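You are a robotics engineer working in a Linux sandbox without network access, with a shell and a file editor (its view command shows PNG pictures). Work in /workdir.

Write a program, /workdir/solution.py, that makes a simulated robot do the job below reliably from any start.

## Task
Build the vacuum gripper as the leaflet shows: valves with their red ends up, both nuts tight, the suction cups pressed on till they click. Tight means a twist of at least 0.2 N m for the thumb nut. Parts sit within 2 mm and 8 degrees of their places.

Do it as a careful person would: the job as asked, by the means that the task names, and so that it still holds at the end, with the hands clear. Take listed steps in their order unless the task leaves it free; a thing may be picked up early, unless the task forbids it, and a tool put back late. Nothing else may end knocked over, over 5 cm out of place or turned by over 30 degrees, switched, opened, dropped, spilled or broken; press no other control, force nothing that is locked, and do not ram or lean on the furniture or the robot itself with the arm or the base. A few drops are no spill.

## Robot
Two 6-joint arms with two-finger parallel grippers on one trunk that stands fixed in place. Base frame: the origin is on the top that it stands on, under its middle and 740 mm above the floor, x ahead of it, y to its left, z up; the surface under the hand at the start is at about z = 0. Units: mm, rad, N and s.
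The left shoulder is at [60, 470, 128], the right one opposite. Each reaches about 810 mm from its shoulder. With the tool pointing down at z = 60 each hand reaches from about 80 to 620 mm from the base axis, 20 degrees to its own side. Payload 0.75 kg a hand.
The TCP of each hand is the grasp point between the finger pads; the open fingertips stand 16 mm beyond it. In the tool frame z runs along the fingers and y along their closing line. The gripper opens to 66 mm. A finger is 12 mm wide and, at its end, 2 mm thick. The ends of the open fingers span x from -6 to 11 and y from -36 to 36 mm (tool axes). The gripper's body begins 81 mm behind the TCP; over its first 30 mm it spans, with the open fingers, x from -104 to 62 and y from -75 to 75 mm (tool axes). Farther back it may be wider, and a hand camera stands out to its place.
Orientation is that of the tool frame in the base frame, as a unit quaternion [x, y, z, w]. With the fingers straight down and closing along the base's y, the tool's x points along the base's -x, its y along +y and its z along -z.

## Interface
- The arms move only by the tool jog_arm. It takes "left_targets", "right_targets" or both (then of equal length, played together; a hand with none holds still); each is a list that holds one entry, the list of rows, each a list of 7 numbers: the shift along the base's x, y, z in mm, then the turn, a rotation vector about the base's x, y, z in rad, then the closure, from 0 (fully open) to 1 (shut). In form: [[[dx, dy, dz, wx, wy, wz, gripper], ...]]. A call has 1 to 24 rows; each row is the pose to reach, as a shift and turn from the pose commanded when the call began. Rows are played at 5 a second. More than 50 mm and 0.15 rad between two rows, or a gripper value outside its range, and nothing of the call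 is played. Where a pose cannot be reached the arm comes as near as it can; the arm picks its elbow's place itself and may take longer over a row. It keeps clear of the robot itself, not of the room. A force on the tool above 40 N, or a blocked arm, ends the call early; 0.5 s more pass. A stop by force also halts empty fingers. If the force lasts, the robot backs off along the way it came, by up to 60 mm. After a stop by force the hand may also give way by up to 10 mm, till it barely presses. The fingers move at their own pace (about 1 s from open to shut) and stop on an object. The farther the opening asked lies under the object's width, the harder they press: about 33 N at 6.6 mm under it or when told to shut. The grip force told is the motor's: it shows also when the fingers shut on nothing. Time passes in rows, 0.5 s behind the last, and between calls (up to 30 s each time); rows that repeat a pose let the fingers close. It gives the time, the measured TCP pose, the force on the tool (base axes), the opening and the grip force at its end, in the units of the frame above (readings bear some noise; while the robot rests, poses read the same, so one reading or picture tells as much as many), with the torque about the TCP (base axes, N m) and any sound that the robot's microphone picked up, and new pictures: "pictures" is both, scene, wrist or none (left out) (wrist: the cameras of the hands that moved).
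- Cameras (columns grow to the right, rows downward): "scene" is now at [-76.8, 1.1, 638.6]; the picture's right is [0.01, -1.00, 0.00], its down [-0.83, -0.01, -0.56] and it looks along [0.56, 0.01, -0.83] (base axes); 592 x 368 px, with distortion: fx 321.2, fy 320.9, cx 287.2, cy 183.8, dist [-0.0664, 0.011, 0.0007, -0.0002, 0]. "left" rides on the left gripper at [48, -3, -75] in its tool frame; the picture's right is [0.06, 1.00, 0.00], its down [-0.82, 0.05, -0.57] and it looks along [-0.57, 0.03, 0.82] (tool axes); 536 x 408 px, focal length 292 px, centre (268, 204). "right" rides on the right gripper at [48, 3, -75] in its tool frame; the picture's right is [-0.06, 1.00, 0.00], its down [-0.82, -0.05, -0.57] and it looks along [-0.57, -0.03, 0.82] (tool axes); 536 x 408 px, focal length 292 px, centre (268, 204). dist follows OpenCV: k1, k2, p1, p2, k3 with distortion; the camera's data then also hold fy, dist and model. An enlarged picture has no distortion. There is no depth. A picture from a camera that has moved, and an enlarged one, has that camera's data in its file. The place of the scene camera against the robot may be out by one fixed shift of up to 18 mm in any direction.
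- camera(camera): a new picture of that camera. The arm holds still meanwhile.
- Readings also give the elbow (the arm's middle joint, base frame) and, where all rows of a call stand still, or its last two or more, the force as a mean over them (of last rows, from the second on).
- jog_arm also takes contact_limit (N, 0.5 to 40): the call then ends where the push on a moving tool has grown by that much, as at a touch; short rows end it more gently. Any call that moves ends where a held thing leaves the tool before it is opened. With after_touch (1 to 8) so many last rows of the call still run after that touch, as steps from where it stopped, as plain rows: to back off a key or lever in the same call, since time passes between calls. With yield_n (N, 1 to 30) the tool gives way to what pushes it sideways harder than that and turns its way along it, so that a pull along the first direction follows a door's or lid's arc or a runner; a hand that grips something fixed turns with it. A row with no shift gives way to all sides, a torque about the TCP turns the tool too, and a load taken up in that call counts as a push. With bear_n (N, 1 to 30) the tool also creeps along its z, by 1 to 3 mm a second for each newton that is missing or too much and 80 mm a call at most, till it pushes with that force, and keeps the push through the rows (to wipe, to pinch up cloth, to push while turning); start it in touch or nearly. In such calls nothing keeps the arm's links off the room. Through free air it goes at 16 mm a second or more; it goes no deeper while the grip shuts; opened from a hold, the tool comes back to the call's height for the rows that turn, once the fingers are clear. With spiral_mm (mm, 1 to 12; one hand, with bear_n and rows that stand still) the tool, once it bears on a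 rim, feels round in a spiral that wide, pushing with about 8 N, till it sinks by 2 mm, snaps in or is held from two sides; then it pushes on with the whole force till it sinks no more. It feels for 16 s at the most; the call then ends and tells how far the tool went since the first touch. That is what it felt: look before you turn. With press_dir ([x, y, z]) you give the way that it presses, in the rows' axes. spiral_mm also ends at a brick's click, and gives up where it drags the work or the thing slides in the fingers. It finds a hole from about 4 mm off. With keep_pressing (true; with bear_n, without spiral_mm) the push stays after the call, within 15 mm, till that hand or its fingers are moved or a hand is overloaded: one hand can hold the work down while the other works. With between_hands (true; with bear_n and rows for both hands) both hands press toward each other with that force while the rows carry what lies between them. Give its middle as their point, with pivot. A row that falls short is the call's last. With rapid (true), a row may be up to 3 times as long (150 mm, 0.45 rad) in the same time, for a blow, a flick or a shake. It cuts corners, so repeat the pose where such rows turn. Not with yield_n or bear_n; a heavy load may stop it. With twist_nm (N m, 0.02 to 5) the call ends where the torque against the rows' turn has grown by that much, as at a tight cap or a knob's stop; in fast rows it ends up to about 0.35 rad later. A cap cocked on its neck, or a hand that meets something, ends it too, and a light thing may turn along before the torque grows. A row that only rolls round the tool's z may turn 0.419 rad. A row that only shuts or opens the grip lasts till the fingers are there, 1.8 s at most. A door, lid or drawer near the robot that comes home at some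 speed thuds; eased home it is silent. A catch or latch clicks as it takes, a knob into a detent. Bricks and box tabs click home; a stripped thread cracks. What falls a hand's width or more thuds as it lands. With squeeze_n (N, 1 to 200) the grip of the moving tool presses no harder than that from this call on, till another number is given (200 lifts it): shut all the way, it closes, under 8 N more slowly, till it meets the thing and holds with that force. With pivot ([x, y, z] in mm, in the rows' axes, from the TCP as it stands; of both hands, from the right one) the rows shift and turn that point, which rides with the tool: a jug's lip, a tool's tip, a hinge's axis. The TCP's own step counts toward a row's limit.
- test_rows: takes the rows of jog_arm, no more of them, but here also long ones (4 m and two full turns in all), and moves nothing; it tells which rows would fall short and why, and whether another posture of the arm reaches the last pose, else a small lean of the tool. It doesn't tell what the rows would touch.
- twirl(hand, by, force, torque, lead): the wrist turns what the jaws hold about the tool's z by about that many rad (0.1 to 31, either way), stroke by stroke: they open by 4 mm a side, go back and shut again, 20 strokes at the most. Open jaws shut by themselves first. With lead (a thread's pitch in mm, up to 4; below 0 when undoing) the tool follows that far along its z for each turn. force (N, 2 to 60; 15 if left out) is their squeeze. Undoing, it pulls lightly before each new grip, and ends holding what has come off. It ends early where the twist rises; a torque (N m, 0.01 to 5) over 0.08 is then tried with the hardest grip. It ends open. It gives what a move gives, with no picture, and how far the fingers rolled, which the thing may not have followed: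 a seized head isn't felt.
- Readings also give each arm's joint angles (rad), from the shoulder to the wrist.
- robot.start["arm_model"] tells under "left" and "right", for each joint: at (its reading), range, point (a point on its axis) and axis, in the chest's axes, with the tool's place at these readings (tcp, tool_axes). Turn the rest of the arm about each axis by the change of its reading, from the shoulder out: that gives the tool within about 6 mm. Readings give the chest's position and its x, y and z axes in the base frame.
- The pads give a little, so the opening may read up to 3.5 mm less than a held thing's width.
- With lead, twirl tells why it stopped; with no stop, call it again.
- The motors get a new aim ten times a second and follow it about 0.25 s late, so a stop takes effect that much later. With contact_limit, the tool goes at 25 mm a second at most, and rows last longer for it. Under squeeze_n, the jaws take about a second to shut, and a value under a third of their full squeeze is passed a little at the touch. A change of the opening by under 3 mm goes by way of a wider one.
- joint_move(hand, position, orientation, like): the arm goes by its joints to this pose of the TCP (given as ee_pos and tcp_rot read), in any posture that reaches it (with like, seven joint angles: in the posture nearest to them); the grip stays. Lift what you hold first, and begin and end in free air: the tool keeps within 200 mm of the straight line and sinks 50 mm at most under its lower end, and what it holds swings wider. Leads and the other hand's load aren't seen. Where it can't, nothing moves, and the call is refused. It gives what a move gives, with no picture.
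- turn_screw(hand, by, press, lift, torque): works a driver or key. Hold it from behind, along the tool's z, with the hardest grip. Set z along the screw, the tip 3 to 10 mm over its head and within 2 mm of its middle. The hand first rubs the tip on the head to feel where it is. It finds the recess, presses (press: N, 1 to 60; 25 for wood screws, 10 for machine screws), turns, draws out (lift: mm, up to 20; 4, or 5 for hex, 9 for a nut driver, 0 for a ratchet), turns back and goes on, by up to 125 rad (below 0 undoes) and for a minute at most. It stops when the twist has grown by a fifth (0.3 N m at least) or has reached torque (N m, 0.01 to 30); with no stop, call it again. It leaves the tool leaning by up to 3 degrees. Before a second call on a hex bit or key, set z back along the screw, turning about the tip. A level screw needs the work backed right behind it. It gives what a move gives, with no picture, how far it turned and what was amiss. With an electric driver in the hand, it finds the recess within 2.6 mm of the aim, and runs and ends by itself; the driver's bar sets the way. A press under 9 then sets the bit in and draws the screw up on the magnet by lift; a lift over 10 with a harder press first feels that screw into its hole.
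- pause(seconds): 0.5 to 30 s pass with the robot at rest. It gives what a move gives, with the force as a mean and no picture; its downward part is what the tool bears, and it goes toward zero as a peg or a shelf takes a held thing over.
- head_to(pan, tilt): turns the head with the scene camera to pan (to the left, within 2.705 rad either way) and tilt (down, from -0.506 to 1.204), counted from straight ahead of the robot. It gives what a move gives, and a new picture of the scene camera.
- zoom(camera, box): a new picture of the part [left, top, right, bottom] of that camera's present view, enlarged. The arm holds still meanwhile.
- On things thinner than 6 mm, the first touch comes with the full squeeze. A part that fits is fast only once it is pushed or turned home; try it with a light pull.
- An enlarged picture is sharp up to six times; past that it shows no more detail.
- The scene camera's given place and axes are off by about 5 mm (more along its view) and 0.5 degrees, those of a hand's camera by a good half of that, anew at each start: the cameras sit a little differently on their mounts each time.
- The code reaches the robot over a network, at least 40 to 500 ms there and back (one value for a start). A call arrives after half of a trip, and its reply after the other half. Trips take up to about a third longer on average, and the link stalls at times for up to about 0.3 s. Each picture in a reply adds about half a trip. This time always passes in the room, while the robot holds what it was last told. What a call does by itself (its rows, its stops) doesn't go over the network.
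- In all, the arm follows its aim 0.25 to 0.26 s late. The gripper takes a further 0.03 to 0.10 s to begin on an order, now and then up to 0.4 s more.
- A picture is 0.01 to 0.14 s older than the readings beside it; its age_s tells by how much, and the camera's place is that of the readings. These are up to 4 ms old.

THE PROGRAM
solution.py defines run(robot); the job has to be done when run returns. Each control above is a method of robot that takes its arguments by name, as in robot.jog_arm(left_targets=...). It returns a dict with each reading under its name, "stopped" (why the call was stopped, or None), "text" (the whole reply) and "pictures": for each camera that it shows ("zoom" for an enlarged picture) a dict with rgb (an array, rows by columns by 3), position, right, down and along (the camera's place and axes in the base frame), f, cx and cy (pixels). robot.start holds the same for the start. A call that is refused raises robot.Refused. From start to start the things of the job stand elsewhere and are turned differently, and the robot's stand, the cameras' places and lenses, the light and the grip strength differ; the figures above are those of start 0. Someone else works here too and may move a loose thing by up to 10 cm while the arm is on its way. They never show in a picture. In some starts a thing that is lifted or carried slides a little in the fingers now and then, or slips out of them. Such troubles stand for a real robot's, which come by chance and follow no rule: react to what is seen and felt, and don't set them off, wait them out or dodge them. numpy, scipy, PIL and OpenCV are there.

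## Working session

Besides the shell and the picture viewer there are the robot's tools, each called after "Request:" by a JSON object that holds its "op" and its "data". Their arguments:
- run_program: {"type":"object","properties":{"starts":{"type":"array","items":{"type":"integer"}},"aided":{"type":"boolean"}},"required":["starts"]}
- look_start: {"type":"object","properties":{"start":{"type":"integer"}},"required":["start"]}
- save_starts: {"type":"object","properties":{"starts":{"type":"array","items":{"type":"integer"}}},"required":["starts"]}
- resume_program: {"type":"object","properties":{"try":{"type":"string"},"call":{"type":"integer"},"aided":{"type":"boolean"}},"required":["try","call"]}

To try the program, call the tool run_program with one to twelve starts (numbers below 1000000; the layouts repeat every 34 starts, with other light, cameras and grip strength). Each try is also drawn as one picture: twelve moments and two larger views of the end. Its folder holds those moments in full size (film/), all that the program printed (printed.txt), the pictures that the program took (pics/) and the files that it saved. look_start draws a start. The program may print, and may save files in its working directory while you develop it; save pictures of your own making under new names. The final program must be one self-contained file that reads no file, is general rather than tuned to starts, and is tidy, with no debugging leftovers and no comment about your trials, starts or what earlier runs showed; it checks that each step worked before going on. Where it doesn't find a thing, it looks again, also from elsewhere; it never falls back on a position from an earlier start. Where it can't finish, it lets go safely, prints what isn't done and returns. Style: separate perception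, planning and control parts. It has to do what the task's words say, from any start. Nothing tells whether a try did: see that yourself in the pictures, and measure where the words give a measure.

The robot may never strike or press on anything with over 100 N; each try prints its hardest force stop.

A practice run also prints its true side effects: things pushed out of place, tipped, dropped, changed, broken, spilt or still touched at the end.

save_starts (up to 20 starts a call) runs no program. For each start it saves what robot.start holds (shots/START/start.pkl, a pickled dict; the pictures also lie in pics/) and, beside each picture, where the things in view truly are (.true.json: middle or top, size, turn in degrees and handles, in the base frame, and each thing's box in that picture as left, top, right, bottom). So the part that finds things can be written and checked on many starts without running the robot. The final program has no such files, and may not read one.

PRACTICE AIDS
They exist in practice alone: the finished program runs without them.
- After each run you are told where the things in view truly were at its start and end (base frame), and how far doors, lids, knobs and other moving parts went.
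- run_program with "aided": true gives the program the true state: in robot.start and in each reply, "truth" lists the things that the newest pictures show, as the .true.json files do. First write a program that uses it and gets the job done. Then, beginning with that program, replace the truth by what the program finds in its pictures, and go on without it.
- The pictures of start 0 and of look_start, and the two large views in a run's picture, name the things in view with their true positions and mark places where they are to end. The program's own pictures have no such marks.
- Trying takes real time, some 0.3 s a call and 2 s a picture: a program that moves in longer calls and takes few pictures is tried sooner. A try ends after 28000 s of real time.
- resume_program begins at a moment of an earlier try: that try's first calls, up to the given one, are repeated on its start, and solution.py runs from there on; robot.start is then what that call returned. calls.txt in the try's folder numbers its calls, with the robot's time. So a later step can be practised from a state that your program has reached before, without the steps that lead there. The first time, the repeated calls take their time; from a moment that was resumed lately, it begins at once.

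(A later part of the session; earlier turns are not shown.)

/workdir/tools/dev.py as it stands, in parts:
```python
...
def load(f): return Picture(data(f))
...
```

```bash
cd /workdir && cat tools/exp_gasket_plate.py; cat exp.py; cat tools/dev.py tools/surv.py tools/dims2.py; ls runs; cat runs/016_start1/solution.py 2>/dev/null | tail -5; ls runs/016_start1 | head -30
```

```text
def spread_of(kind):
    return np.array([2, 1, 2, .03, .03, 1e-3 if kind.is_round else .03])

def fetch(cell, part, plan):
    kind = part.kind; arm = cell.arms[plan.arm]; hold = plan.hold
    trace(kind.name, "plan", plan.cost, plan.arm, plan.hold.tilt, plan.hold.width, part.pose[:3, 3])
    arm.closure = 0.0
    cell.travel(arm, shifted(plan.source @ hold.tool, (0, 0, HOVER + kind.grip_depth)))
    pic = arm.look()
    if kind in SMALL_PARTS:
        seen = min(find_small(pic, kind), key=lambda p: length(p.middle - part.middle))
        yaw = yaw_of(plan.source) + (0 if kind.is_round else wrap(yaw_of(seen.pose) - yaw_of(plan.source), np.pi))
        pose = upright(*seen.pose[:3, 3], yaw)
        fit = fit_shape(pic, kind.shape, pic.view_of(pose), np.array([3, 3, 2, .005, .005, 1e-3 if kind.is_round else .2]), kind.tint, 6, grain=kind.grain)
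    else:
        fit = find_near(pic, kind, plan.source, 20)
    show("pick " + kind.name, pic, (kind.shape, fit.view))
    pose = pic.pose @ fit.view
    trace(" fit", pose[:3, 3], np.degrees(lean_of(pose)), fit.matched, fit.visible)
    goal = pose @ hold.tool
    arm.closure = 1 - (hold.width + 2 * FINGER_GAP) / FULL_OPENING
    arm.move(shifted(goal, (0, 0, 18)))
    arm.settle(shifted(goal, (0, 0, 18)), 1.5, 4)
    arm.move(goal, 8)
    arm.settle(goal, 1.5, 1.2)
    held = inverse(arm.tool) @ pose
    arm.shut(200); trace(" shut", arm.opening, arm.reply[arm.name + "_finger_force"], np.array(arm.miss(goal)))
    held[1, 3] = 0
    return arm, held

def in_hand(arm, kind, held, pic):
    fit = fit_shape(pic, kind.shape, pic.view_of(arm.tool @ held), spread_of(kind), kind.tint, 8, grain=kind.grain)
    new = inverse(arm.tool) @ pic.pose @ fit.view
    trace(" in hand", difference(new, held) * [1, 1, 1, 57, 57, 57], fit.matched, fit.visible, arm.opening)
    show("held " + kind.name, pic, (kind.shape, fit.view))
    return new

def scene_look(cell, arm):
    cell.scene.pose = cell.scene_correction @ cell.scene.read_pose
    px = cell.scene.pixel(carry(cell.housing.pose, block(0, 0, 270, 150, 0, 70)))
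    pic = cell.zoom_scene(np.r_[px.min(0), px.max(0)])
    arm.hide_in(pic)
    return pic

def run(robot):
    robot = Counting(robot)
    cell = restore("/workdir/runs/008_start1/state_29.pkl", robot)
    D = [1, 1, 1, 57, 57, 57]
    for kind, z in ((GASKET, 30), (PLATE, 33)):
        part = next(p for p in cell.loose if p.kind is kind)
        plan = plan_transfer(cell.models, part, cell.housing.pose @ upright(0, 0, z), cell.obstacles(part))
        arm, held = fetch(cell, part, plan)
        target = plan.target
        arm.move(shifted(arm.tool, (0, 0, 30)), 8)
        held = in_hand(arm, kind, held, arm.look())
        cell.travel(arm, shifted(target @ inverse(held), (0, 0, 47 - z + 14)), part, held, 25)
        held = in_hand(arm, kind, held, arm.look())
        for k in range(2):
            goal = target @ inverse(held)
            arm.settle(shifted(goal, (0, 0, 47 - z + 5))); trace(" hover", np.array(arm.miss(shifted(goal, (0, 0, 47 - z + 5)))))
            pic = scene_look(cell, arm)
            fit = fit_shape(pic, kind.shape, pic.view_of(arm.tool @ held), np.array([3, 3, 1.5, .01, .01, .02]), None, 7)
            P = pic.pose @ fit.view
            trace(" scene", difference(P, arm.tool @ held) * D, fit.matched, fit.visible, np.sqrt(np.diag(np.linalg.inv(fit.information))) * D)
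            show("scene", pic, (kind.shape, fit.view))
            pic.cover(Shape(bulk=[block(0, 0, 240, 120, 0, 6)]), P, 3)
            hf = fit_shape(pic, HOUSING.shape, pic.view_of(cell.housing.pose), np.array([3, 3, .01, 1e-4, 1e-4, .02]), None, 5)
            trace(" housing", difference(pic.pose @ hf.view, cell.housing.pose) * D, hf.matched, hf.visible)
            held = inverse(arm.tool) @ P
        goal = target @ inverse(held)
        arm.settle(shifted(goal, (0, 0, 47 - z + 5)))
        for dz in (47 - z - 4, 3, -1):
            arm.move(shifted(goal, (0, 0, dz)), 4); trace(" in", dz, np.array(arm.miss(goal)), arm.reply[arm.name + "_ft_force"], arm.opening)
        in_hand(arm, kind, held, arm.look())
        arm.open_to(plan.hold.width + 10)
        part.pose = target; cell.loose.remove(part); cell.built.append(part)
        arm.move(shifted(arm.tool, (0, 0, 45)))
        pic = scene_look(cell, arm); arm.look(); trace(" truth", truth_near(part))
        fit = fit_shape(pic, kind.shape, pic.view_of(target), np.array([3, 3, 3, .02, .02, .02]), None, 7)
        trace(" final", difference(pic.pose @ fit.view, target) * D, fit.matched, fit.visible)
        checkpoint(cell)

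def run(robot):
    robot = Counting(robot)
    cell = restore("/workdir/runs/008_start1/state_29.pkl", robot)
    arm = cell.arms["left"]
    kin = arm.kinematics
    cell.travel(arm, tool_down((200, 150, 120), -1.2))
    base = kin.forward(arm.joints)
    import re
    for bearing in (0.0, 0.8):
      for roll in (0, 1.57, 3.0, -1.57):
        for z in (60, 160):
            # roll 0: camera side toward the post
            ds = list(range(230, 37, -8))[:24]
            rows = [[*map(float, difference(tool_down((d * np.cos(bearing), d * np.sin(bearing), z), bearing - roll), base)), 0.5] for d in ds]
            try:
                t = robot._robot.test_rows(left_targets=[rows])["text"]
            except robot.Refused as e:
                t = "refused " + str(e)
            m = re.search(r"rows? (\d+)", t)
            room = Obstacles(cell.fixtures, []).clearance(carry(tool_down((ds[int(m.group(1)) - 1] * np.cos(bearing), ds[int(m.group(1)) - 1] * np.sin(bearing), z), bearing - roll), hand_points(33)), 80) if m else None
            trace(bearing, roll, z, ds[int(m.group(1)) - 1] if m else None, room, t[:170])
    cell.travel(arm, tool_down((260, 120, 170), 0.45 + np.pi, 0.5))
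    arm.look()
    cell.travel(arm, tool_down((150, 230, 170), 1.0 + np.pi, 0.5))
    arm.look()
import sys,json,pickle,glob,time; sys.path.insert(0,'tools')
exec(''.join(open(f).read() for f in sorted(glob.glob('src/*.py'))))
trace=lambda *a:0; show=lambda *a:0
from PIL import Image
from mont import mont
np.set_printoptions(precision=2,suppress=True,linewidth=200)
def data(f):
    d=json.load(open(f.replace('.png','.json'))); d['rgb']=np.array(Image.open(f).convert('RGB')); return d
def load(f): return Picture(data(f))
def overlay(p,shape,view,col=(255,255,0),im=None,r=0):
    im=p.rgb.copy() if im is None else im
    _,px,n=projected_contour(p,shape,view)
    for (u,v),ok in zip(px,p.shows(px)):
        if ok: cv2.circle(im,(int(u),int(v)),r,col,-1)
    return im
def true_pose(t):
    y=np.radians(t['yaw']); P=upright(*t['centre'][:2],t['foot_top_z'][0],y)
    return P@pose_of((0,-10,0)) if t['name']=='gripper housing' else P
__name__='x'
exec(open('/workdir/tools/dims2.py').read())
trunk=trunk_shape([(60,470,128),(60,-470,128)])
for s in (1,2,6,7,9,12):
    rec=pickle.load(open(f'runs/007_start{s}/rec.pkl','rb'))
    p=stitched([Picture(d) for d in rec['pics'][1:5]])
    t=time.process_time()
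    for k in (GASKET,PLATE,HOUSING):
        fit=find_anywhere(p,k); p.cover(k.shape,p.pose@fit.view,3)
    fu=find_furniture(p); p.cover(trunk,np.eye(4),12)
    print(s,' | '.join(k.name[:7]+' '+' '.join((q.rest[:2] if q.rest!='upright' else '')+'%d'%(100*q.score)+('' if q.score>.6 and q.rest=='upright' else str(q.middle[:2].round())) for q in find_on_bench(p,k,fu)) for k in SMALL_KINDS), round(time.process_time()-t,1))
import os; os.chdir('/workdir')
exec(open('tools/dev.py').read())
os.chdir('/tmp'); exec(open('/workdir/tools/harness.py').read()); os.chdir('/workdir')
def hand_pictures(run, cell):
    for f in sorted(glob.glob(f'runs/{run}/pics/*.png')):
        name=f.split('_')[-1][:-4]
        if name not in cell.arms: continue
        p=load(f); m=cell.arms[name].model
        j=m.kinematics.solve(p.read_pose@inverse(m.read_mount))
        if j is None: continue
        p.pose=m.camera(j); yield f,p,m.tool(j)
if __name__=='__main__':
  out=[]
  for run,st in (('008_start1','008_start1'),('008_start6','008_start6'),('019_start1','008_start1')):
    cell=restore(f"runs/{st}/state_29.pkl",None)
    for f,p,tool in hand_pictures(run,cell):
        if tool[2,3]>100: continue
        p.cover(Shape(whole_fingers(66)),tool,4)
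        for kind in (EJECTOR,VALVE,LARGE_CUP,SMALL_CUP):
            for part in find_small(p,kind):
                if length(part.middle[:2]-tool[:2,3])<45 and part.score>.7:
                    fit=fit_shape(p,kind.shape,p.view_of(part.pose),np.array([3,3,1,1e-4,1e-4,.2]),kind.tint,5)
                    P=p.pose@fit.view
                    # dark spots on top
                    m=p.mask_of(kind.shape,fit.view); m=cv2.erode(m,np.ones((7,7)))
                    g=p.contrast(kind.tint); top=np.percentile(g[m>0],70)
                    n,lab,stt,c=cv2.connectedComponentsWithStats(((g<(top+g[m>0].min())/2)&(m>0)).astype(np.uint8))
                    eye=inverse(fit.view)[:3,3]
                    res=[]
                    for k in range(1,n):
                        if stt[k,4]<25: continue
                        a=carry(inverse(P),p.on_level(c[k]+.5,P[2,3]+kind.height))
                        d=(a-eye)/(eye[2]-a[2]); t=-(a[:2]@d[:2])/(d[:2]@d[:2])
                        res.append((a[:2].round(1).tolist(),'r',round(np.sqrt(stt[k,4]/np.pi/ (eye-a)[2]*length(eye-a))*carry(fit.view,a)[2]**1.5/length(eye-a)**.5/p.f,2),'depth',round(t,1)))
                    print(f[-22:],kind.name,P[2,3].round(1),fit.matched,fit.visible,res)
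002_start0
003_start0
004_start1
004_start4
004_start6
005_start0
006_start0
007_start1
007_start12
007_start2
007_start6
007_start7
007_start9
008_start1
008_start6
009_start1
010_start1
011_start1
012_start1
013_start1
014_start1
015_start1
016_start1
017_start1
018_start1
019_start1
020_start1
        if high and high % 3 == 0: nut()
        if m > 0.55 or high > 16 or arm.joints[5] > 2.8: break
    nut()
    arm.open_to(38); state("opened"); nut()
    checkpoint((cell, arm, goal, held, part))
calls.txt
film
film.png
log.txt
pics
printed.txt
solution.py
state_198.pkl
```

View /workdir/start0/pics/000_scene.png

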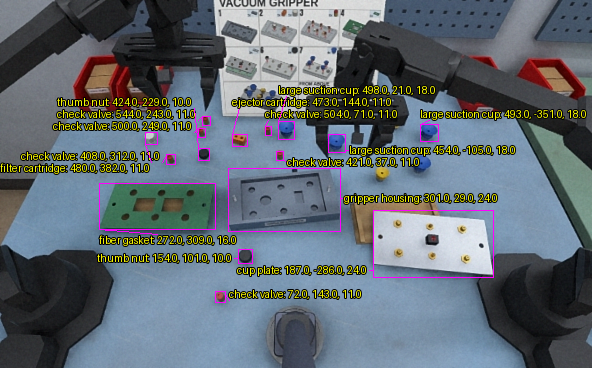

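```bash
cd /workdir && for r in 015 016; do echo "== $r"; awk '/^def run/{p=1} p' runs/${r}_start1/solution.py; done; echo; tail -40 runs/016_start1/log.txt | cut -c1-200
```

```text
== 015
def run(robot):
    robot = Counting(robot)
    cell, arm, goal, held, part = restore("/workdir/runs/014_start1/state_133.pkl", robot)
    def state(name):
        trace(name, difference(arm.tool, goal)[:3], "lean", np.degrees(np.arccos(-arm.tool[2, 2])), "roll %.3f" % arm.joints[5], "F", arm.reply["left_ft_force"], "M", arm.reply["left_moment"], arm.opening)
    def nut():
        arm.look(); trace("   truth", [(t["centre"], t["yaw"]) for t in NOW["truth"] if (t["name"] == "thumb nut" and t["centre"][2] > 30) or "hous" in t["name"]])
    state("start")
    arm.slack[:] = 0
    arm.open_to(38); state("opened")
    centre = goal[:3, 3] + (-0.5, 1.5, -4)
    def pose(angle):
        return tool_down(centre, yaw_of(goal) + np.pi - angle)
    trace(difference(pose(0), goal))
    arm.move(pose(1.9)); arm.settle(pose(1.9)); state("lifted")
    roll(arm, -3.0); state("back")
    arm.settle(tool_down(centre, yaw_of(arm.tool) + np.pi)); state("settled")
    arm.shut(200); state("shut"); nut()
    for k in range(16):
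        roll(arm, 0.06); state("step")
        if k % 4 == 3: nut()
    arm.open_to(38); state("opened"); nut()
    checkpoint((cell, arm, goal, held, part))
== 016
def run(robot):
    robot = Counting(robot)
    cell, arm, goal, held, part = restore("/workdir/runs/015_start1/state_163.pkl", robot)
    def state(name):
        trace(name, difference(arm.tool, goal)[:3].round(1), "roll %.3f" % arm.joints[5], "F", arm.reply["left_ft_force"], "M", arm.reply["left_moment"], arm.opening)
    def nut():
        arm.look(); trace("   truth", [(t["centre"], t["yaw"]) for t in NOW["truth"] if (t["name"] == "thumb nut" and t["centre"][2] > 30) or "hous" in t["name"]])
    arm.shut(200); state("shut")
    high = 0
    for k in range(40):
        roll(arm, 0.12 if high == 0 else 0.05); state("step")
        m = arm.reply["left_moment"][2]
        if m > 0.1: high += 1
        if high and high % 3 == 0: nut()
        if m > 0.55 or high > 16 or arm.joints[5] > 2.8: break
    nut()
    arm.open_to(38); state("opened"); nut()
    checkpoint((cell, arm, goal, held, part))

 241.1 #164 shut [-0.1  0.3 -4.4] roll -0.185 F [-1.6, 1.8, 1.3] M [-0.01, -0.01, 0.01] 26.2
 241.9 #165 step [-0.2  0.1 -4.4] roll -0.072 F [-1.1, 1.9, 0.0] M [0.06, -0.22, 0.0] 26.2
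 242.8 #166 step [-0.4  0.  -4.4] roll 0.045 F [-1.4, 1.9, -0.3] M [-0.04, -0.29, 0.04] 26.2
 243.7 #167 step [-0.7 -0.2 -4.4] roll 0.168 F [-1.6, 1.6, 1.0] M [-0.01, -0.36, 0.05] 26.2
 244.6 #168 step [-1.1 -0.1 -4.4] roll 0.290 F [-1.7, 2.3, -0.2] M [-0.08, -0.42, 0.0] 26.2
 245.4 #169 step [-1.3 -0.1 -4.3] roll 0.408 F [-2.2, 2.2, 0.2] M [-0.1, -0.34, 0.05] 26.2
 246.3 #170 step [-1.8 -0.2 -4.3] roll 0.527 F [-2.7, 1.5, 0.3] M [-0.14, -0.33, 0.03] 26.2
 247.1 #171 step [-2.  -0.3 -4.4] roll 0.649 F [-2.6, 2.7, 0.5] M [-0.19, -0.34, 0.01] 26.2
 248.0 #172 step [-2.2 -0.2 -4.5] roll 0.761 F [-1.4, 3.0, 1.1] M [-0.22, -0.35, 0.05] 26.2
 248.8 #173 step [-2.3 -0.4 -4.4] roll 0.880 F [-2.9, 2.2, 0.3] M [-0.22, -0.31, 0.09] 26.2
 249.7 #174 step [-2.4 -0.1 -4.7] roll 0.995 F [-3.1, 1.7, 3.3] M [-0.18, -0.3, 0.12] 26.2
 250.6 #175 step [-2.5 -0.1 -4.7] roll 1.047 F [-4.3, 4.0, 0.2] M [-0.3, -0.32, 0.18] 26.2
 251.4 #176 step [-2.7  0.  -4.6] roll 1.098 F [-3.8, 3.3, -0.1] M [-0.27, -0.27, 0.19] 26.2
 251.4 #177    truth [([288.0, -38.0, 24.0], -89.0), ([277.0, 67.0, 49.0], -134.0)]
 252.6 #178 step [-2.8  0.1 -4.7] roll 1.145 F [-4.3, 3.7, 0.8] M [-0.27, -0.28, 0.2] 26.2
 253.4 #179 step [-2.9  0.3 -4.6] roll 1.185 F [-0.5, 0.2, 8.2] M [0.46, 0.28, 0.22] 26.0
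 254.3 #180 step [-2.9  0.3 -4.6] roll 1.230 F [-2.2, 0.8, 5.5] M [0.35, 0.22, 0.27] 26.0
 254.3 #181    truth [([288.0, -38.0, 24.0], -89.0), ([277.0, 67.0, 49.0], -142.0)]
 255.4 #182 step [-3.   0.2 -4.6] roll 1.281 F [-3.4, 3.1, 6.2] M [0.27, 0.07, 0.3] 26.0
 256.3 #183 step [-3.   0.3 -4.6] roll 1.323 F [-2.8, 3.6, 6.0] M [0.3, 0.06, 0.31] 26.0
 257.1 #184 step [-3.1  0.3 -4.6] roll 1.370 F [-2.5, 3.3, 6.2] M [0.19, 0.04, 0.36] 26.0
 257.1 #185    truth [([288.0, -38.0, 24.0], -89.0), ([277.0, 67.0, 49.0], -150.0)]
 258.2 #186 step [-3.2  0.3 -4.6] roll 1.414 F [-3.6, 3.7, 5.7] M [0.14, 0.02, 0.45] 26.0
 259.1 #187 step [-2.9  0.5 -4.6] roll 1.456 F [-3.7, 4.2, 5.8] M [0.18, -0.04, 0.46] 26.0
 259.9 #188 step [-3.3  0.4 -4.3] roll 1.515 F [-3.2, 4.2, 5.8] M [0.07, -0.05, 0.45] 26.0
 259.9 #189    truth [([288.0, -38.0, 24.0], -89.0), ([277.0, 67.0, 49.0], -155.0)]
 261.0 #190 step [-3.7  0.  -4.1] roll 1.569 F [-3.2, 4.4, 5.7] M [-0.04, -0.09, 0.41] 26.2
 261.9 #191 step [-4.3 -0.2 -4.1] roll 1.620 F [-4.7, 2.4, 2.3] M [-0.13, -0.09, 0.46] 26.2
 262.8 #192 step [-4.8 -0.2 -4.1] roll 1.676 F [-3.7, 3.9, 6.9] M [-0.15, -0.15, 0.38] 26.2
 262.8 #193    truth [([289.0, -38.0, 24.0], -89.0), ([278.0, 67.0, 49.0], -156.0)]
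 263.9 #194 step [-4.3  0.3 -3.9] roll 1.733 F [-4.2, 4.1, 6.8] M [-0.01, -0.09, 0.33] 25.7
 264.7 #195 step [-3.9  0.5 -3.9] roll 1.789 F [-3.4, 4.2, 4.0] M [0.01, -0.06, 0.24] 25.7
 264.7 #196    truth [([289.0, -38.0, 24.0], -89.0), ([278.0, 67.0, 49.0], -156.0)]
 266.0 #197 opened [-1.7  1.2 -3.7] roll 1.819 F [-2.0, 2.8, 0.7] M [0.07, 0.09, 0.0] 37.6
 266.0 #198    truth [([289.0, -38.0, 24.0], -89.0), ([278.0, 67.0, 49.0], -156.0)]
 266.0 #198 checkpoint
```

```bash
cd /workdir && for r in 018 008; do echo "== $r"; awk '/^def run/{p=1} p' runs/${r}_start1/solution.py; done; echo; grep -v "stops so far" runs/018_start1/log.txt | cut -c1-180 | head -60; cat runs/018_start1/printed.txt | head -30 | cut -c1-300
```

```text
== 018
def run(robot):
    robot = Counting(robot)
    cell, arm, goal, held, part = restore("/workdir/runs/016_start1/state_198.pkl", robot)
    D = [1, 1, 1, 57, 57, 57]
    cell.loose.remove(part); part.pose = cell.housing.pose @ upright(*STUDS[0], 39); cell.built.append(part)
    plate = cell.built[-2]
    cell.loose = [p for p in cell.loose if length(p.middle[:2] - (430, -165)) > 20]
    for p in cell.loose: p.pose = levelled(p.pose)
    arm.move(shifted(arm.tool, (0, 0, 40)))
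    for kind, port in ((LARGE_CUP, CORNER_PORTS[0]), (SMALL_CUP, MIDDLE_PORTS[0])):
        target = cell.housing.pose @ upright(*port, 42)
        plans = [(plan_transfer(cell.models, p, target, cell.obstacles(p)), p) for p in cell.loose if p.kind is kind]
        plan, part = min(plans, key=lambda e: e[0].cost)
        arm, held = fetch(cell, part, plan)
        target = plan.target
        cell.travel(arm, shifted(target @ inverse(held), (0, 0, 28)), part, held)
        pic = arm.look()
        held = in_hand(arm, kind, held, pic)
        pic.cover(kind.shape, arm.tool @ held, 4)
        fit = fit_shape(pic, PLATE.shape, pic.view_of(plate.pose), np.array([3, 3, 2, .005, .005, .02]), None, 10)
        show("plate", pic, (PLATE.shape, fit.view))
        P = pic.pose @ fit.view
        trace(" plate", difference(P, plate.pose) * D, fit.matched, fit.visible)
        target = shifted(target, carry(P @ inverse(plate.pose), target[:3, 3]) - target[:3, 3])
        goal = target @ inverse(held)
        arm.move(shifted(goal, (0, 0, 13)), 8); arm.settle(shifted(goal, (0, 0, 13)))
        checkpoint((cell, arm, goal, held, part))
        def cup(): arm.look(); trace("   truth", [(t["centre"], t["tilt"]) for t in NOW["truth"] if "cup" in t["name"] and t["centre"][2] > 30])
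        for dz in (9, 6, 3, 0, -3, -6, -9, -12):
            arm.move(shifted(goal, (0, 0, dz)), 3); trace(" in", dz, difference(arm.tool, goal)[:3], arm.reply[arm.name + "_ft_force"], arm.opening)
            if dz % 6 == 0: cup()
            if "click" in arm.reply["text"]: trace(arm.reply["text"][-300:], list(arm.reply.keys())); break
        in_hand(arm, kind, held, arm.look())
        arm.open_to(plan.hold.width + 10)
        part.pose = target; cell.loose.remove(part); cell.built.append(part)
        arm.move(shifted(arm.tool, (0, 0, 30))); cup()
        checkpoint((cell, arm, goal, held, part))
== 008
def run(robot):
    robot = Counting(robot)
    cell = Cell(robot)
    cell.survey(); cell.calibrate()
    trace([(p.kind.name, truth_near(p)) for p in cell.loose])
    checkpoint(cell)
    seats = [(EJECTOR, EJECTOR_POCKET), (FILTER, FILTER_POCKET)] + [(VALVE, p) for p in PORTS[:3]]
    for kind, xy in seats:
        seat = upright(*xy, POCKET_LEVEL)
        part = next(p for p in cell.loose if p.kind is kind)
        part.pose = levelled(part.pose)
        t0 = time.process_time()
        plan = plan_transfer(cell.models, part, cell.housing.pose @ seat, cell.obstacles(part))
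        trace(kind.name, "plan", plan.cost, plan.arm, plan.hold.tilt, plan.hold.width, part.pose[:3, 3], time.process_time() - t0)
        arm = cell.arms[plan.arm]; hold = plan.hold
        arm.closure = 0.0
        cell.travel(arm, shifted(plan.source @ hold.tool, (0, 0, HOVER + kind.grip_depth)))
        pic = arm.look()
        seen = min(find_small(pic, kind), key=lambda p: length(p.middle - part.middle))
        yaw = yaw_of(plan.source) + (0 if kind.is_round else wrap(yaw_of(seen.pose) - yaw_of(plan.source), np.pi))
        pose = upright(*seen.pose[:3, 3], yaw)
        fit = fit_shape(pic, kind.shape, pic.view_of(pose), np.array([3, 3, 2, .005, .005, 1e-3 if kind.is_round else .2]), kind.tint, 6, grain=kind.grain)
        show("pick " + kind.name, pic, (kind.shape, fit.view))
        pose = pic.pose @ fit.view
        trace(" seen", seen.score, (seen.pose - part.pose)[:3, 3], "fit", (pose - seen.pose)[:3, 3], fit.matched, fit.visible)
        pose = levelled(pose, pose[2, 3])
        goal = pose @ hold.tool
        arm.closure = 1 - (hold.width + 2 * FINGER_GAP) / FULL_OPENING
        arm.move(shifted(goal, (0, 0, 18))); trace(" above", np.array(arm.miss(shifted(goal, (0, 0, 18)))))
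        arm.settle(shifted(goal, (0, 0, 18)), 1.5, 4)
        arm.move(goal, 8); trace(" down", np.array(arm.miss(goal)))
        arm.settle(goal, 1.5, 1.2)
        held = inverse(arm.tool) @ pose
        arm.shut(200); trace(" shut", arm.opening, arm.reply[arm.name + "_finger_force"], np.array(arm.miss(goal)))
        held[1, 3] = 0
        target = plan.target; seat = inverse(cell.housing.pose) @ target
        cell.travel(arm, shifted(target @ inverse(held), (0, 0, 18)), part, held)
        for k in range(2):
            pic = arm.look()
            fit = fit_shape(pic, kind.shape, pic.view_of(arm.tool @ held), np.array([2, 1, 2, .03, .03, 1e-3 if kind.is_round else .03]), kind.tint, 8, grain=kind.grain)
            new = inverse(arm.tool) @ pic.pose @ fit.view
            trace(" in hand", difference(new, held) * [1, 1, 1, 57, 57, 57], fit.matched, fit.visible, arm.opening); held = new
            show("held " + kind.name, pic, (kind.shape, fit.view))
            pic.cover(kind.shape, arm.tool @ held, 4)
            for p in cell.built[1:]: pic.cover(p.kind.shape, p.pose, 4)
            hf = fit_shape(pic, HOUSING.shape, pic.view_of(cell.housing.pose), np.array([2, 2, 2, .01, .01, .01]), None, 7)
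            show("over", pic, (HOUSING.shape, hf.view))
            H = pic.pose @ hf.view
            trace(" housing", difference(H @ seat, cell.housing.pose @ seat) * [1, 1, 1, 57, 57, 57], hf.matched, hf.visible)
            goal = H @ seat @ inverse(held)
            arm.settle(shifted(goal, (0, 0, 13))); trace(" hover", np.array(arm.miss(shifted(goal, (0, 0, 13)))))
        for dz in (4, 0, -3):
            arm.move(shifted(goal, (0, 0, dz)), 4); trace(" in", dz, np.array(arm.miss(goal)), arm.reply[arm.name + "_ft_force"], arm.opening)
        pic = arm.look()
        fit = fit_shape(pic, kind.shape, pic.view_of(arm.tool @ held), np.array([2, 1, 2, .03, .03, 1e-3 if kind.is_round else .03]), kind.tint, 8, grain=kind.grain)
        pic.cover(kind.shape, arm.tool @ held, 4)
        hf = fit_shape(pic, HOUSING.shape, pic.view_of(H), np.array([2, 2, 2, .01, .01, .01]), None, 7)
        trace(" seated", difference(inverse(hf.view) @ fit.view, seat) * [1, 1, 1, 57, 57, 57])
        arm.open_to(hold.width + 8)
        part.pose = target; cell.loose.remove(part); cell.built.append(part)
        arm.move(shifted(arm.tool, (0, 0, 35)))
        pic = arm.look(); trace(" truth", truth_near(part))
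        checkpoint(cell)
    cell.park(arm)

 267.5 #199 large cup plan 0.45 right 0.0 41.8 [ 139.85 -264.88    0.  ]
Traceback (most recent call last):
  File "solution.py", line 1478, in run
    arm, held = fetch(cell, part, plan)
                ~~~~~^^^^^^^^^^^^^^^^^^
  File "solution.py", line 1423, in fetch
    seen = min(find_small(pic, kind), key=lambda p: length(p.middle - part.middle))
ValueError: min() iterable argument is empty
```

```bash
cd /workdir && for r in 013 014; do echo "== $r"; awk '/^def run/{p=1} p' runs/${r}_start1/solution.py; grep -v "stops so far" runs/${r}_start1/log.txt | cut -c1-200 | head -48; done; grep -v "stops so far" runs/019_start1/log.txt | cut -c1-160 | head -40
```

```text
== 013
def run(robot):
    robot = Counting(robot)
    cell = restore("/workdir/runs/012_start1/state_82.pkl", robot)
    D = [1, 1, 1, 57, 57, 57]
    kind = NUT
    plate = cell.built[-1]
    for stud in STUDS[:1]:
        target = cell.housing.pose @ upright(*stud, STUD_LEVEL)
        plans = [(plan_transfer(cell.models, p, target, cell.obstacles(p), True), p) for p in cell.loose if p.kind is kind]
        plan, part = min(plans, key=lambda e: e[0].cost)
        arm, held = fetch(cell, part, plan)
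        target = plan.target
        cell.travel(arm, shifted(target @ inverse(held), (0, 0, 18)), part, held)
        pic = arm.look()
        held = in_hand(arm, kind, held, pic)
        pic.cover(kind.shape, arm.tool @ held, 4)
        fit = fit_shape(pic, PLATE.shape, pic.view_of(plate.pose), np.array([3, 3, 2, .005, .005, .01]), None, 7)
        show("plate", pic, (PLATE.shape, fit.view))
        P = pic.pose @ fit.view
        trace(" plate", difference(P, plate.pose) * D, fit.matched, fit.visible)
        target = shifted(target, carry(P @ inverse(plate.pose), target[:3, 3]) - target[:3, 3])
        goal = target @ inverse(held)
        trace(" held", held[:3, 3])
        arm.move(shifted(goal, (0, 0, 5)), 8); arm.settle(shifted(goal, (0, 0, 5)))
        checkpoint((cell, arm, goal, held, part))
        for dz in (2, 0, -2, -4, -6):
            arm.move(shifted(goal, (0, 0, dz)), 4); trace(" in", dz, np.array(arm.miss(goal)), arm.reply[arm.name + "_ft_force"], arm.opening)
        in_hand(arm, kind, held, arm.look()); trace(" truth", [t for t in NOW["truth"] if "nut" in t["name"]])
        checkpoint((cell, arm, goal, held, part))
        for k in range(3):
            r = arm.read(robot.twirl(hand=arm.name, by=6.28, force=15, torque=0.3, lead=1.25))
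            trace(" twirl", np.array(arm.miss(goal)), arm.opening, arm.joints, {k: v for k, v in r.items() if not k.startswith(("left", "right", "chest", "text", "truth", "head"))})
            arm.look(); trace(" truth", [(t["centre"], t["yaw"], t["tilt"]) for t in NOW["truth"] if "nut" in t["name"] or "hous" in t["name"] or "plate" in t["name"]])
   0.0 #82 thumb nut plan 1.7 left 0.0 27 [129.29 -44.11  -5.62]
 133.9 #85  fit [127.82 -42.88   0.01] 0.0 103 103
 140.4 #91  shut 26.2 32.7 [ 1.37 -0.06  0.01]
 143.8 #93  in hand [0.02 0.02 0.55 0.   0.02 0.  ] 60 61 26.2
 143.8 #93  plate [-0.53 -0.28 -0.23 -0.02  0.05  0.21] 124 128
 143.8 #93  held [-1.01  0.02 24.12]
 146.8 #96 checkpoint
 147.7 #97  in 2 [1.4  1.11 0.  ] [-0.8, 0.5, 0.6] 26.2
 148.6 #98  in 0 [ 1.04 -0.17  0.01] [-4.9, 9.4, 3.3] 26.2
 149.4 #99  in -2 [ 1.25 -0.32  0.01] [-1.6, 5.2, 13.5] 26.2
 150.3 #100  in -4 [ 0.63 -0.47  0.01] [-3.5, 9.9, 17.8] 26.0
 151.4 #101  in -6 [ 0.56 -0.53  0.01] [-5.7, 11.7, 21.9] 26.2
 151.4 #102  in hand [-0.16  0.03  0.09  0.01  0.13 -0.  ] 62 62 26.2
 151.4 #102  truth [{'name': 'thumb nut', 'centre': [279.0, 64.0, 56.0], 'size': [27.0, 27.0, 20.0], 'yaw': -157.0, 'tilt': 0, 'foot_top_z': [46.0, 66.0]}]
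 151.4 #102 checkpoint
 202.1 #103    [twirl] None fingers rolled: 6.283 | strokes: 6
 202.1 #103  twirl [  1.97 -13.46   2.53] 41.4 [-1.06  0.45  1.51 -0.04  1.18  2.48] {'stopped': None, 'time_s': 202.1, 'fingers rolled': 6.283, 'strokes': 6, 'pictures': {}}
 202.1 #104  truth [([289.0, -40.0, 24.0], -90.0, 0), ([279.0, -40.0, 45.0], -90.0, 0), ([279.0, 65.0, 55.0], 162.0, 0)]
 237.3 #105    [twirl] None fingers rolled: 6.283 | strokes: 3
 237.3 #105  twirl [  0.61 -13.13   2.52] 61.4 [-1.07  0.45  1.52 -0.03  1.18  2.47] {'stopped': None, 'time_s': 237.3, 'fingers rolled': 6.283, 'strokes': 3, 'pictures': {}}
 237.3 #106  truth [([289.0, -40.0, 24.0], -90.0, 0), ([279.0, -40.0, 45.0], -90.0, 0), ([278.0, 65.0, 54.0], 164.0, 0)]
 279.1 #107    [twirl] None fingers rolled: 6.283 | strokes: 5
 279.1 #107  twirl [  1.5  -15.07   1.48] 40.9 [-1.06  0.45  1.52 -0.03  1.18  1.44] {'stopped': None, 'time_s': 279.1, 'fingers rolled': 6.283, 'strokes': 5, 'pictures': {}}
 279.1 #108  truth [([289.0, -40.0, 24.0], -90.0, 0), ([280.0, -41.0, 45.0], -90.0, 0), ([279.0, 65.0, 53.0], 170.0, 0)]
== 014
def run(robot):
    robot = Counting(robot)
    cell, arm, goal, held, part = restore("/workdir/runs/013_start1/state_96.pkl", robot)
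    trace("limits", arm.kinematics.limits[5], arm.joints)
    axis = arm.kinematics.forward(arm.joints)[:3, 2]
    for sign in (1, -1):
        r = robot.test_rows(left_targets=[[[0, 0, 0, *(float(a) for a in sign * k * 0.25 * axis), 1] for k in range(1, 14)]])
    def state(name):
        trace(name, difference(arm.tool, goal)[:3], "roll", arm.joints[5], "F", arm.reply["left_ft_force"], "M", arm.reply["left_moment"], arm.opening)
    def nut():
        arm.look(); trace("   truth", [(t["centre"], t["yaw"]) for t in NOW["truth"] if (t["name"] == "thumb nut" and t["centre"][2] > 30) or "hous" in t["name"]])
    arm.move(shifted(goal, (0, 0, -1.5)), 4); state("set")
    arm.shut(15)
    for k in range(12):
        r = roll(arm, 2.4 - arm.joints[5], 1.25 * (2.4 - arm.joints[5]) / 6.28, twist_nm=0.12); state("turned")
        if k % 3 == 0 or r["stopped"]: nut()
        if r["stopped"]: break
        arm.open_to(36); state("opened")
        roll(arm, -2.4 - arm.joints[5]); state("back")
        arm.shut(15); state("shut")
    checkpoint((cell, arm, goal, held, part))
   0.0 #96 limits [-3.05  3.05] [-1.07  0.42  1.5  -0.03  1.21 -0.05]
   0.0 #97    [test_rows] None left hand would fall short: row 13 (row 13: joint 6 at its end (1 is at the shoulder); short by 2.0 mm and 0.14 rad; no clear posture reaches the last pose from here; it
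   0.0 #98    [test_rows] None left hand would fall short: row 13 (row 13: joint 6 at its end (1 is at the shoulder); short by 1.0 mm and 0.244 rad; another posture of the arm reaches the last pose)
 148.2 #99 set [ 0.31  0.96 -0.37] roll -0.05 F [0.3, -0.2, 10.1] M [0.12, 0.16, -0.03] 26.2
 151.7 #101 turned [ 2.2  -0.34 -1.08] roll 2.4 F [1.2, -1.9, 7.6] M [0.07, 0.05, 0.02] 26.4
 151.7 #102    truth [([290.0, -40.0, 24.0], -90.0), ([279.0, 65.0, 56.0], 63.0)]
 153.0 #103 opened [ 2.05 -0.09 -2.35] roll 2.4 F [0.3, 0.9, 2.1] M [-0.06, -0.03, 0.03] 36.3
 156.2 #104 back [ 0.5   1.44 -5.63] roll -2.39 F [-0.4, 1.3, 0.6] M [-0.02, -0.01, 0.0] 36.3
 157.9 #105 shut [ 1.02  1.62 -5.95] roll -2.4 F [0.7, -0.3, 0.8] M [-0.08, -0.11, -0.02] 26.4
 161.0 #106 turned [-1.88  1.49 -6.91] roll 2.38 F [-1.9, 2.9, 8.3] M [0.06, 0.03, 0.05] 26.2
 162.2 #107 opened [-0.49  1.03 -7.47] roll 2.39 F [1.3, -2.8, 0.3] M [0.09, 0.02, -0.04] 36.3
 165.3 #108 back [-0.01  0.35 -8.09] roll -2.38 F [0.1, -1.7, -0.2] M [0.03, -0.02, -0.01] 36.3
 166.7 #109 shut [-0.5  0.9 -9.3] roll -2.38 F [0.5, 0.2, 1.4] M [0.0, 0.07, -0.08] 26.0
 169.8 #110 turned [ 0.26  0.68 -9.16] roll 2.38 F [0.8, -3.2, 3.8] M [0.16, 0.01, 0.06] 26.0
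 170.9 #111 opened [  0.02   1.29 -10.33] roll 2.39 F [0.2, -0.2, 0.5] M [0.05, 0.01, 0.02] 36.1
 173.9 #112 back [  0.22   1.09 -11.39] roll -2.38 F [1.0, -2.9, 0.0] M [0.1, 0.03, 0.01] 36.1
 175.4 #113 shut [ -0.65   1.1  -11.52] roll -2.39 F [1.1, -2.3, -0.9] M [0.0, 0.01, 0.02] 26.0
 178.5 #114 turned [  0.32   0.79 -11.52] roll 2.38 F [0.7, -3.3, 2.5] M [0.17, 0.0, 0.0] 26.0
 178.5 #115    truth [([289.0, -38.0, 24.0], -89.0), ([277.0, 67.0, 53.0], -33.0)]
 179.9 #116 opened [  0.29   0.91 -11.34] roll 2.39 F [1.2, -2.1, 1.6] M [0.04, 0.03, 0.04] 36.1
 183.0 #117 back [  0.     0.88 -13.5 ] roll -2.38 F [1.1, -2.7, 0.3] M [0.07, 0.07, 0.02] 36.1
 184.4 #118 shut [ -0.75   1.42 -13.8 ] roll -2.38 F [2.9, -3.6, 3.2] M [0.1, 0.11, -0.02] 26.0
 187.7 #119 turned [ -1.1    1.34 -12.76] roll 2.38 F [1.5, -1.8, 5.6] M [0.08, 0.09, 0.01] 26.0
 188.7 #120 opened [ -0.1    1.75 -12.9 ] roll 2.38 F [1.0, -1.8, 0.0] M [0.06, 0.05, 0.04] 36.1
 191.8 #121 back [ -0.66   0.26 -13.37] roll -2.37 F [2.0, -4.1, 2.8] M [0.05, -0.05, -0.01] 35.9
 193.2 #122 shut [ -2.02   0.09 -13.31] roll -2.38 F [0.6, -3.1, 2.0] M [0.07, 0.13, -0.01] 26.0
 197.9 #123 turned [  0.64   0.49 -13.46] roll 2.37 F [1.8, -3.9, 0.6] M [0.09, 0.01, 0.04] 26.0
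 198.9 #124 opened [  2.28   2.59 -12.97] roll 2.38 F [1.0, -2.9, 2.6] M [0.03, 0.06, 0.05] 35.9
 202.1 #125 back [ -5.41  -2.82 -12.65] roll -2.38 F [1.3, -6.5, 3.9] M [-0.03, -0.02, -0.08] 35.9
 203.4 #126 shut [ -1.4    0.81 -12.68] roll -2.38 F [0.8, -3.3, 2.6] M [0.09, 0.11, 0.04] 26.4
 206.4 #127 turned [  0.8    0.55 -13.1 ] roll 2.38 F [1.9, -3.7, 5.4] M [0.08, 0.09, 0.01] 26.4
 206.4 #128    truth [([288.0, -38.0, 24.0], -89.0), ([277.0, 67.0, 50.0], -124.0)]
 207.7 #129 opened [  1.67   1.85 -12.84] roll 2.39 F [2.6, -2.0, 6.0] M [0.0, 0.06, 0.0] 35.9
 210.7 #130 back [ -4.95  -2.31 -12.24] roll -2.38 F [0.7, -4.4, 3.9] M [-0.02, 0.02, -0.07] 35.9
 212.0 #131 shut [ -1.27   0.3  -12.21] roll -2.39 F [-0.1, -1.8, 1.3] M [-0.12, -0.11, 0.01] 26.6
 215.1 #132    [jog_arm] stopped in row 12 (left hand): the torque grew by the amount asked; the commanded pose is now the measured one stopped in row 12 (left hand): the torque grew by the amount ask
 215.1 #132 turned [  1.3    1.25 -12.27] roll 1.88 F [-1.4, 1.9, -2.8] M [-0.4, -0.03, 0.0] 26.8
 215.1 #133    truth [([288.0, -38.0, 24.0], -89.0), ([277.0, 67.0, 49.0], -4.0)]
 215.1 #133 checkpoint
 267.5 #199 large cup plan 0.45 right 0.0 41.8 [ 139.85 -264.88    0.  ]
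 282.0 #203 large cup plan 0.44 right 0.0 41.8 [  72. -231.    0.]
 284.7 #205  fit [  70.2  -230.57    0.26] 0.01 131 131
 289.0 #208  shut 39.4 32.9 [ 0.89 -1.67  0.01]
 293.6 #210  in hand [-0.35 -2.9  -2.04  3.82 -0.23  0.01] 76 84 39.4
 293.6 #210  plate [-1.46  0.68 -0.59 -0.02  0.04  0.14] 66 66
 295.1 #211 checkpoint
 296.2 #212  in 9 [-0.58 -0.02  7.48] [3.5, 8.2, 0.0] 39.4
 297.1 #213  in 6 [-0.03 -0.09  4.94] [2.3, 6.2, 0.6] 39.4
 297.1 #214    truth [([278.0, -39.0, 45.0], 0), ([246.0, 29.0, 64.0], 1)]
 298.2 #215  in 3 [-0.19 -0.19  1.96] [0.5, 0.8, 1.8] 39.4
 299.1 #216    [jog_arm] None heard: snap
 299.1 #216  in 0 [-0.49  0.08  0.67] [-2.4, -5.8, 0.7] 39.4
 299.1 #217    truth [([278.0, -39.0, 45.0], 0), ([246.0, 29.0, 60.0], 1)]
 300.4 #218  in -3 [-0.43  0.22  0.77] [-0.1, -0.2, 13.0] 39.2
 301.6 #219  in -6 [-0.42  0.23  0.61] [-2.6, -5.7, 14.2] 39.4
 301.6 #220    truth [([279.0, -39.0, 45.0], 0), ([246.0, 29.0, 60.0], 1)]
 303.3 #221  in -9 [-0.12  0.15  0.55] [-4.6, -10.5, 24.0] 39.2
 305.5 #222  in -12 [ 0.74  1.69 -7.96] [-3.3, -8.4, 28.9] 36.5
 305.5 #223    truth [([279.0, -39.0, 45.0], 0), ([247.0, 29.0, 60.0], 0)]
 305.5 #224  in hand [-0.11 -0.08 -1.12 -0.18  0.12  0.01] 23 79 36.5
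 308.4 #227    truth [([279.0, -39.0, 45.0], 0), ([247.0, 29.0, 60.0], 0)]
 308.4 #227 checkpoint
 308.4 #227 small cup plan 1.03 right 0.0 31.6 [ 489.81 -397.25    0.  ]
 314.9 #229  fit [ 483.18 -390.48    1.78] 0.01 99 99
 318.7 #232  shut 29.9 33.1 [ 0.95 -1.1   0.  ]
 323.3 #234  in hand [-0.67 -0.05 -0.39 -0.01 -0.64 -0.  ] 66 66 29.9
 323.3 #234  plate [-1.07  0.9  -0.05 -0.02  0.03  0.02] 132 141
 324.7 #235 checkpoint
 325.7 #236  in 9 [ 0.74 -1.1   8.72] [-0.8, -0.8, 0.6] 29.9
 326.8 #237  in 6 [0.09 0.27 6.31] [1.3, 0.9, 1.1] 29.9
 326.8 #238    truth [([279.0, -39.0, 45.0], 0), ([247.0, 29.0, 60.0], 0)]
 328.1 #239  in 3 [-0.27  0.35  3.39] [0.3, 0.3, 1.5] 29.9
 329.1 #240  in 0 [-0.36  0.27  1.15] [0.7, 0.7, 3.5] 29.9
 329.1 #241    truth [([279.0, -39.0, 45.0], 0), ([247.0, 29.0, 60.0], 0)]
 330.4 #242  in -3 [-0.19 -0.19  0.25] [-1.1, -2.4, 13.7] 29.9
 331.7 #243  in -6 [ 0.01 -0.16  0.17] [-3.0, -6.0, 19.6] 29.9
 331.7 #244    truth [([279.0, -39.0, 45.0], 0), ([247.0, 29.0, 60.0], 0)]
 333.4 #245  in -9 [ 0.24 -0.1  -0.18] [-6.0, -13.4, 24.5] 29.9
 334.8 #246  in -12 [  2.35   1.78 -12.03] [-4.2, -10.2, 27.9] 25.5
```

```bash
cd /workdir && grep -v "stops so far" runs/008_start6/log.txt | cut -c1-170 | tail -62; python - <<'E'
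import json
t=json.load(open('/workdir/shots/1/pics/000_scene.true.json'))
for x in t['things'][:6]: print(x)
E
```

```text
  74.5 #29 calib left 550 558
  74.5 #29 calib left 456 473
  74.5 #29 calib left 446 466
  74.5 #29 calib left 415 454
  74.5 #29 calib left 450 514
  74.5 #29 calib right 513 528
  74.5 #29 calib right 413 428
  74.5 #29 calib right 405 413
  74.5 #29 calib right 349 356
  74.5 #29 calib right 475 478
  74.5 #29 calib left 551 558
  74.5 #29 calib left 456 473
  74.5 #29 calib left 445 466
  74.5 #29 calib left 415 454
  74.5 #29 calib left 450 514
  74.5 #29 calib right 514 528
  74.5 #29 calib right 413 428
  74.5 #29 calib right 405 413
  74.5 #29 calib right 350 356
  74.5 #29 calib right 475 478
  74.5 #29 errors [ 0.34 -0.16 -0.19 -1.31  1.06  0.66  0.14 -0.33  7.58  6.4   3.35 -1.59 -0.01 -0.27 -0.02  0.03] [ 0.03 -0.06  1.56]
  74.5 #29 errors [ 0.66  0.08 -0.14 -2.03  0.96 -0.82 -0.13 -0.12 -2.41  4.07  2.39 -0.37 -0.72 -0.04 -0.13 -0.02] [ 0.09 -0.04  0.44]
  74.5 #29 [('gasket', ('fiber gas', [2.3, 1.0, 0.7], 0)), ('cup plate', ('cup plate', [3.5, 1.4, -1.0], 0)), ('ejector', ('ejector c', [-0.5, -0.7, 3.1], 0)), ('filter',
  74.5 #29 checkpoint
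  74.5 #29 ejector plan 3.29 left -0.0 32 [392.39 207.68   0.  ] 0.14
  82.9 #31  seen 0.62 [-2.09 -3.53  0.  ] fit [-0.08  0.33 -0.27] 143 144
  85.1 #32  above [1.03 0.65 0.01]
  86.7 #33  down [ 0.96 -0.37  0.01]
  88.3 #34  shut 30.9 30.2 [ 1.29 -0.89  0.  ]
  92.3 #36  in hand [-0.8   0.27  0.12 -0.17 -3.21  0.18] 88 90 30.9
  92.3 #36  housing [-0.   -0.34  0.84 -0.05 -0.16 -0.03] 268 283
  96.6 #39  hover [0.62 0.81 0.  ]
  96.6 #40  in hand [-0.01  0.   -0.37 -0.08 -1.03 -0.03] 89 89 30.9
  96.6 #40  housing [-0.11 -0.22 -0.08 -0.04 -0.11 -0.  ] 276 280
 100.7 #43  hover [ 0.67 -1.01  0.  ]
 102.3 #44  in 4 [0.62 4.42 0.01] [-0.2, -1.0, 0.8] 30.9
 103.7 #45  in 0 [ 0.59 -0.28  0.  ] [0.6, -1.0, 1.4] 30.9
 104.9 #46  in -3 [ 0.73 -2.04  0.  ] [0.6, -1.5, 8.8] 30.9
 104.9 #47  seated [-4.61  1.14 -6.68 -0.45  4.77  0.16]
 109.8 #50  truth ('ejector c', [3.0, 1.6, -2.0], 0)
 109.8 #50 checkpoint
 109.8 #50 filter plan 4.81 left 0.14 24.8 [440.8  347.72   0.  ] 0.49
 116.3 #52  seen 0.93 [-1.48 -3.08  0.  ] fit [-0.91  0.86  0.8 ] 116 116
 118.4 #53  above [ 0.65 -0.32  0.01]
 120.0 #54  down [ 1.16 -0.55  0.01]
 121.6 #55  shut 23.4 30.0 [ 1.18 -1.22  0.01]
 127.1 #57  in hand [ 0.15 -0.22 -0.88  0.17 -0.01 -0.02] 55 62 23.4
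 127.1 #57  housing [-0.21 -0.5   1.06 -0.02  0.09 -0.01] 231 253
 132.3 #61  hover [ 1.2  -0.97  0.  ]
 132.3 #62  in hand [ 0.03  0.06 -0.03 -0.01  0.02  0.  ] 61 61 23.4
 132.3 #62  housing [ 0.2  -0.34  0.51 -0.02  0.05  0.07] 240 246
 137.7 #66  hover [ 1.32 -3.39  0.01]
 139.0 #67  in 4 [0.51 5.55 0.  ] [-0.3, -1.0, 1.7] 23.4
 140.4 #68  in 0 [ 1.04 -1.27  0.  ] [0.4, -2.1, 4.5] 23.4
 141.6 #69  in -3 [ 0.95 -1.37  0.  ] [0.4, -2.8, 7.6] 23.4
 141.6 #70  seated [-0.78  0.31 -1.41 -0.13  0.18 -0.16]
 146.1 #73  truth ('filter ca', [2.4, 0.3, -2.0], 0)
 146.1 #73 checkpoint
 146.1 #73 valve plan 7.62 right 0.28 14.8 [ 597.06 -645.67    0.  ] 0.47
{'name': 'gripper housing', 'centre': [290.0, -40.0, 24.0], 'size': [240.0, 140.0, 47.0], 'yaw': -90.0, 'tilt': 0, 'foot_top_z': [0.0, 47.0], 'box': [245, 159, 357, 217]}
{'name': 'check valve', 'centre': [139.0, 215.0, 11.0], 'size': [15.0, 15.0, 22.0], 'yaw': -73.0, 'tilt': 0, 'foot_top_z': [0.0, 22.0], 'box': [174, 247, 184, 257]}
{'name': 'check valve', 'centre': [493.0, 141.0, 11.0], 'size': [15.0, 15.0, 22.0], 'yaw': 61.0, 'tilt': 0, 'foot_top_z': [0.0, 22.0], 'box': [224, 119, 231, 128]}
{'name': 'check valve', 'centre': [457.0, 253.0, 11.0], 'size': [15.0, 15.0, 22.0], 'yaw': -97.0, 'tilt': 0, 'foot_top_z': [0.0, 22.0], 'box': [179, 130, 187, 140]}
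{'name': 'check valve', 'centre': [441.0, 121.0, 11.0], 'size': [15.0, 15.0, 22.0], 'yaw': -138.0, 'tilt': 0, 'foot_top_z': [0.0, 22.0], 'box': [230, 133, 237, 143]}
{'name': 'check valve', 'centre': [513.0, -124.0, 11.0], 'size': [15.0, 15.0, 22.0], 'yaw': 161.0, 'tilt': 0, 'foot_top_z': [0.0, 22.0], 'box': [322, 111, 329, 121]}
```

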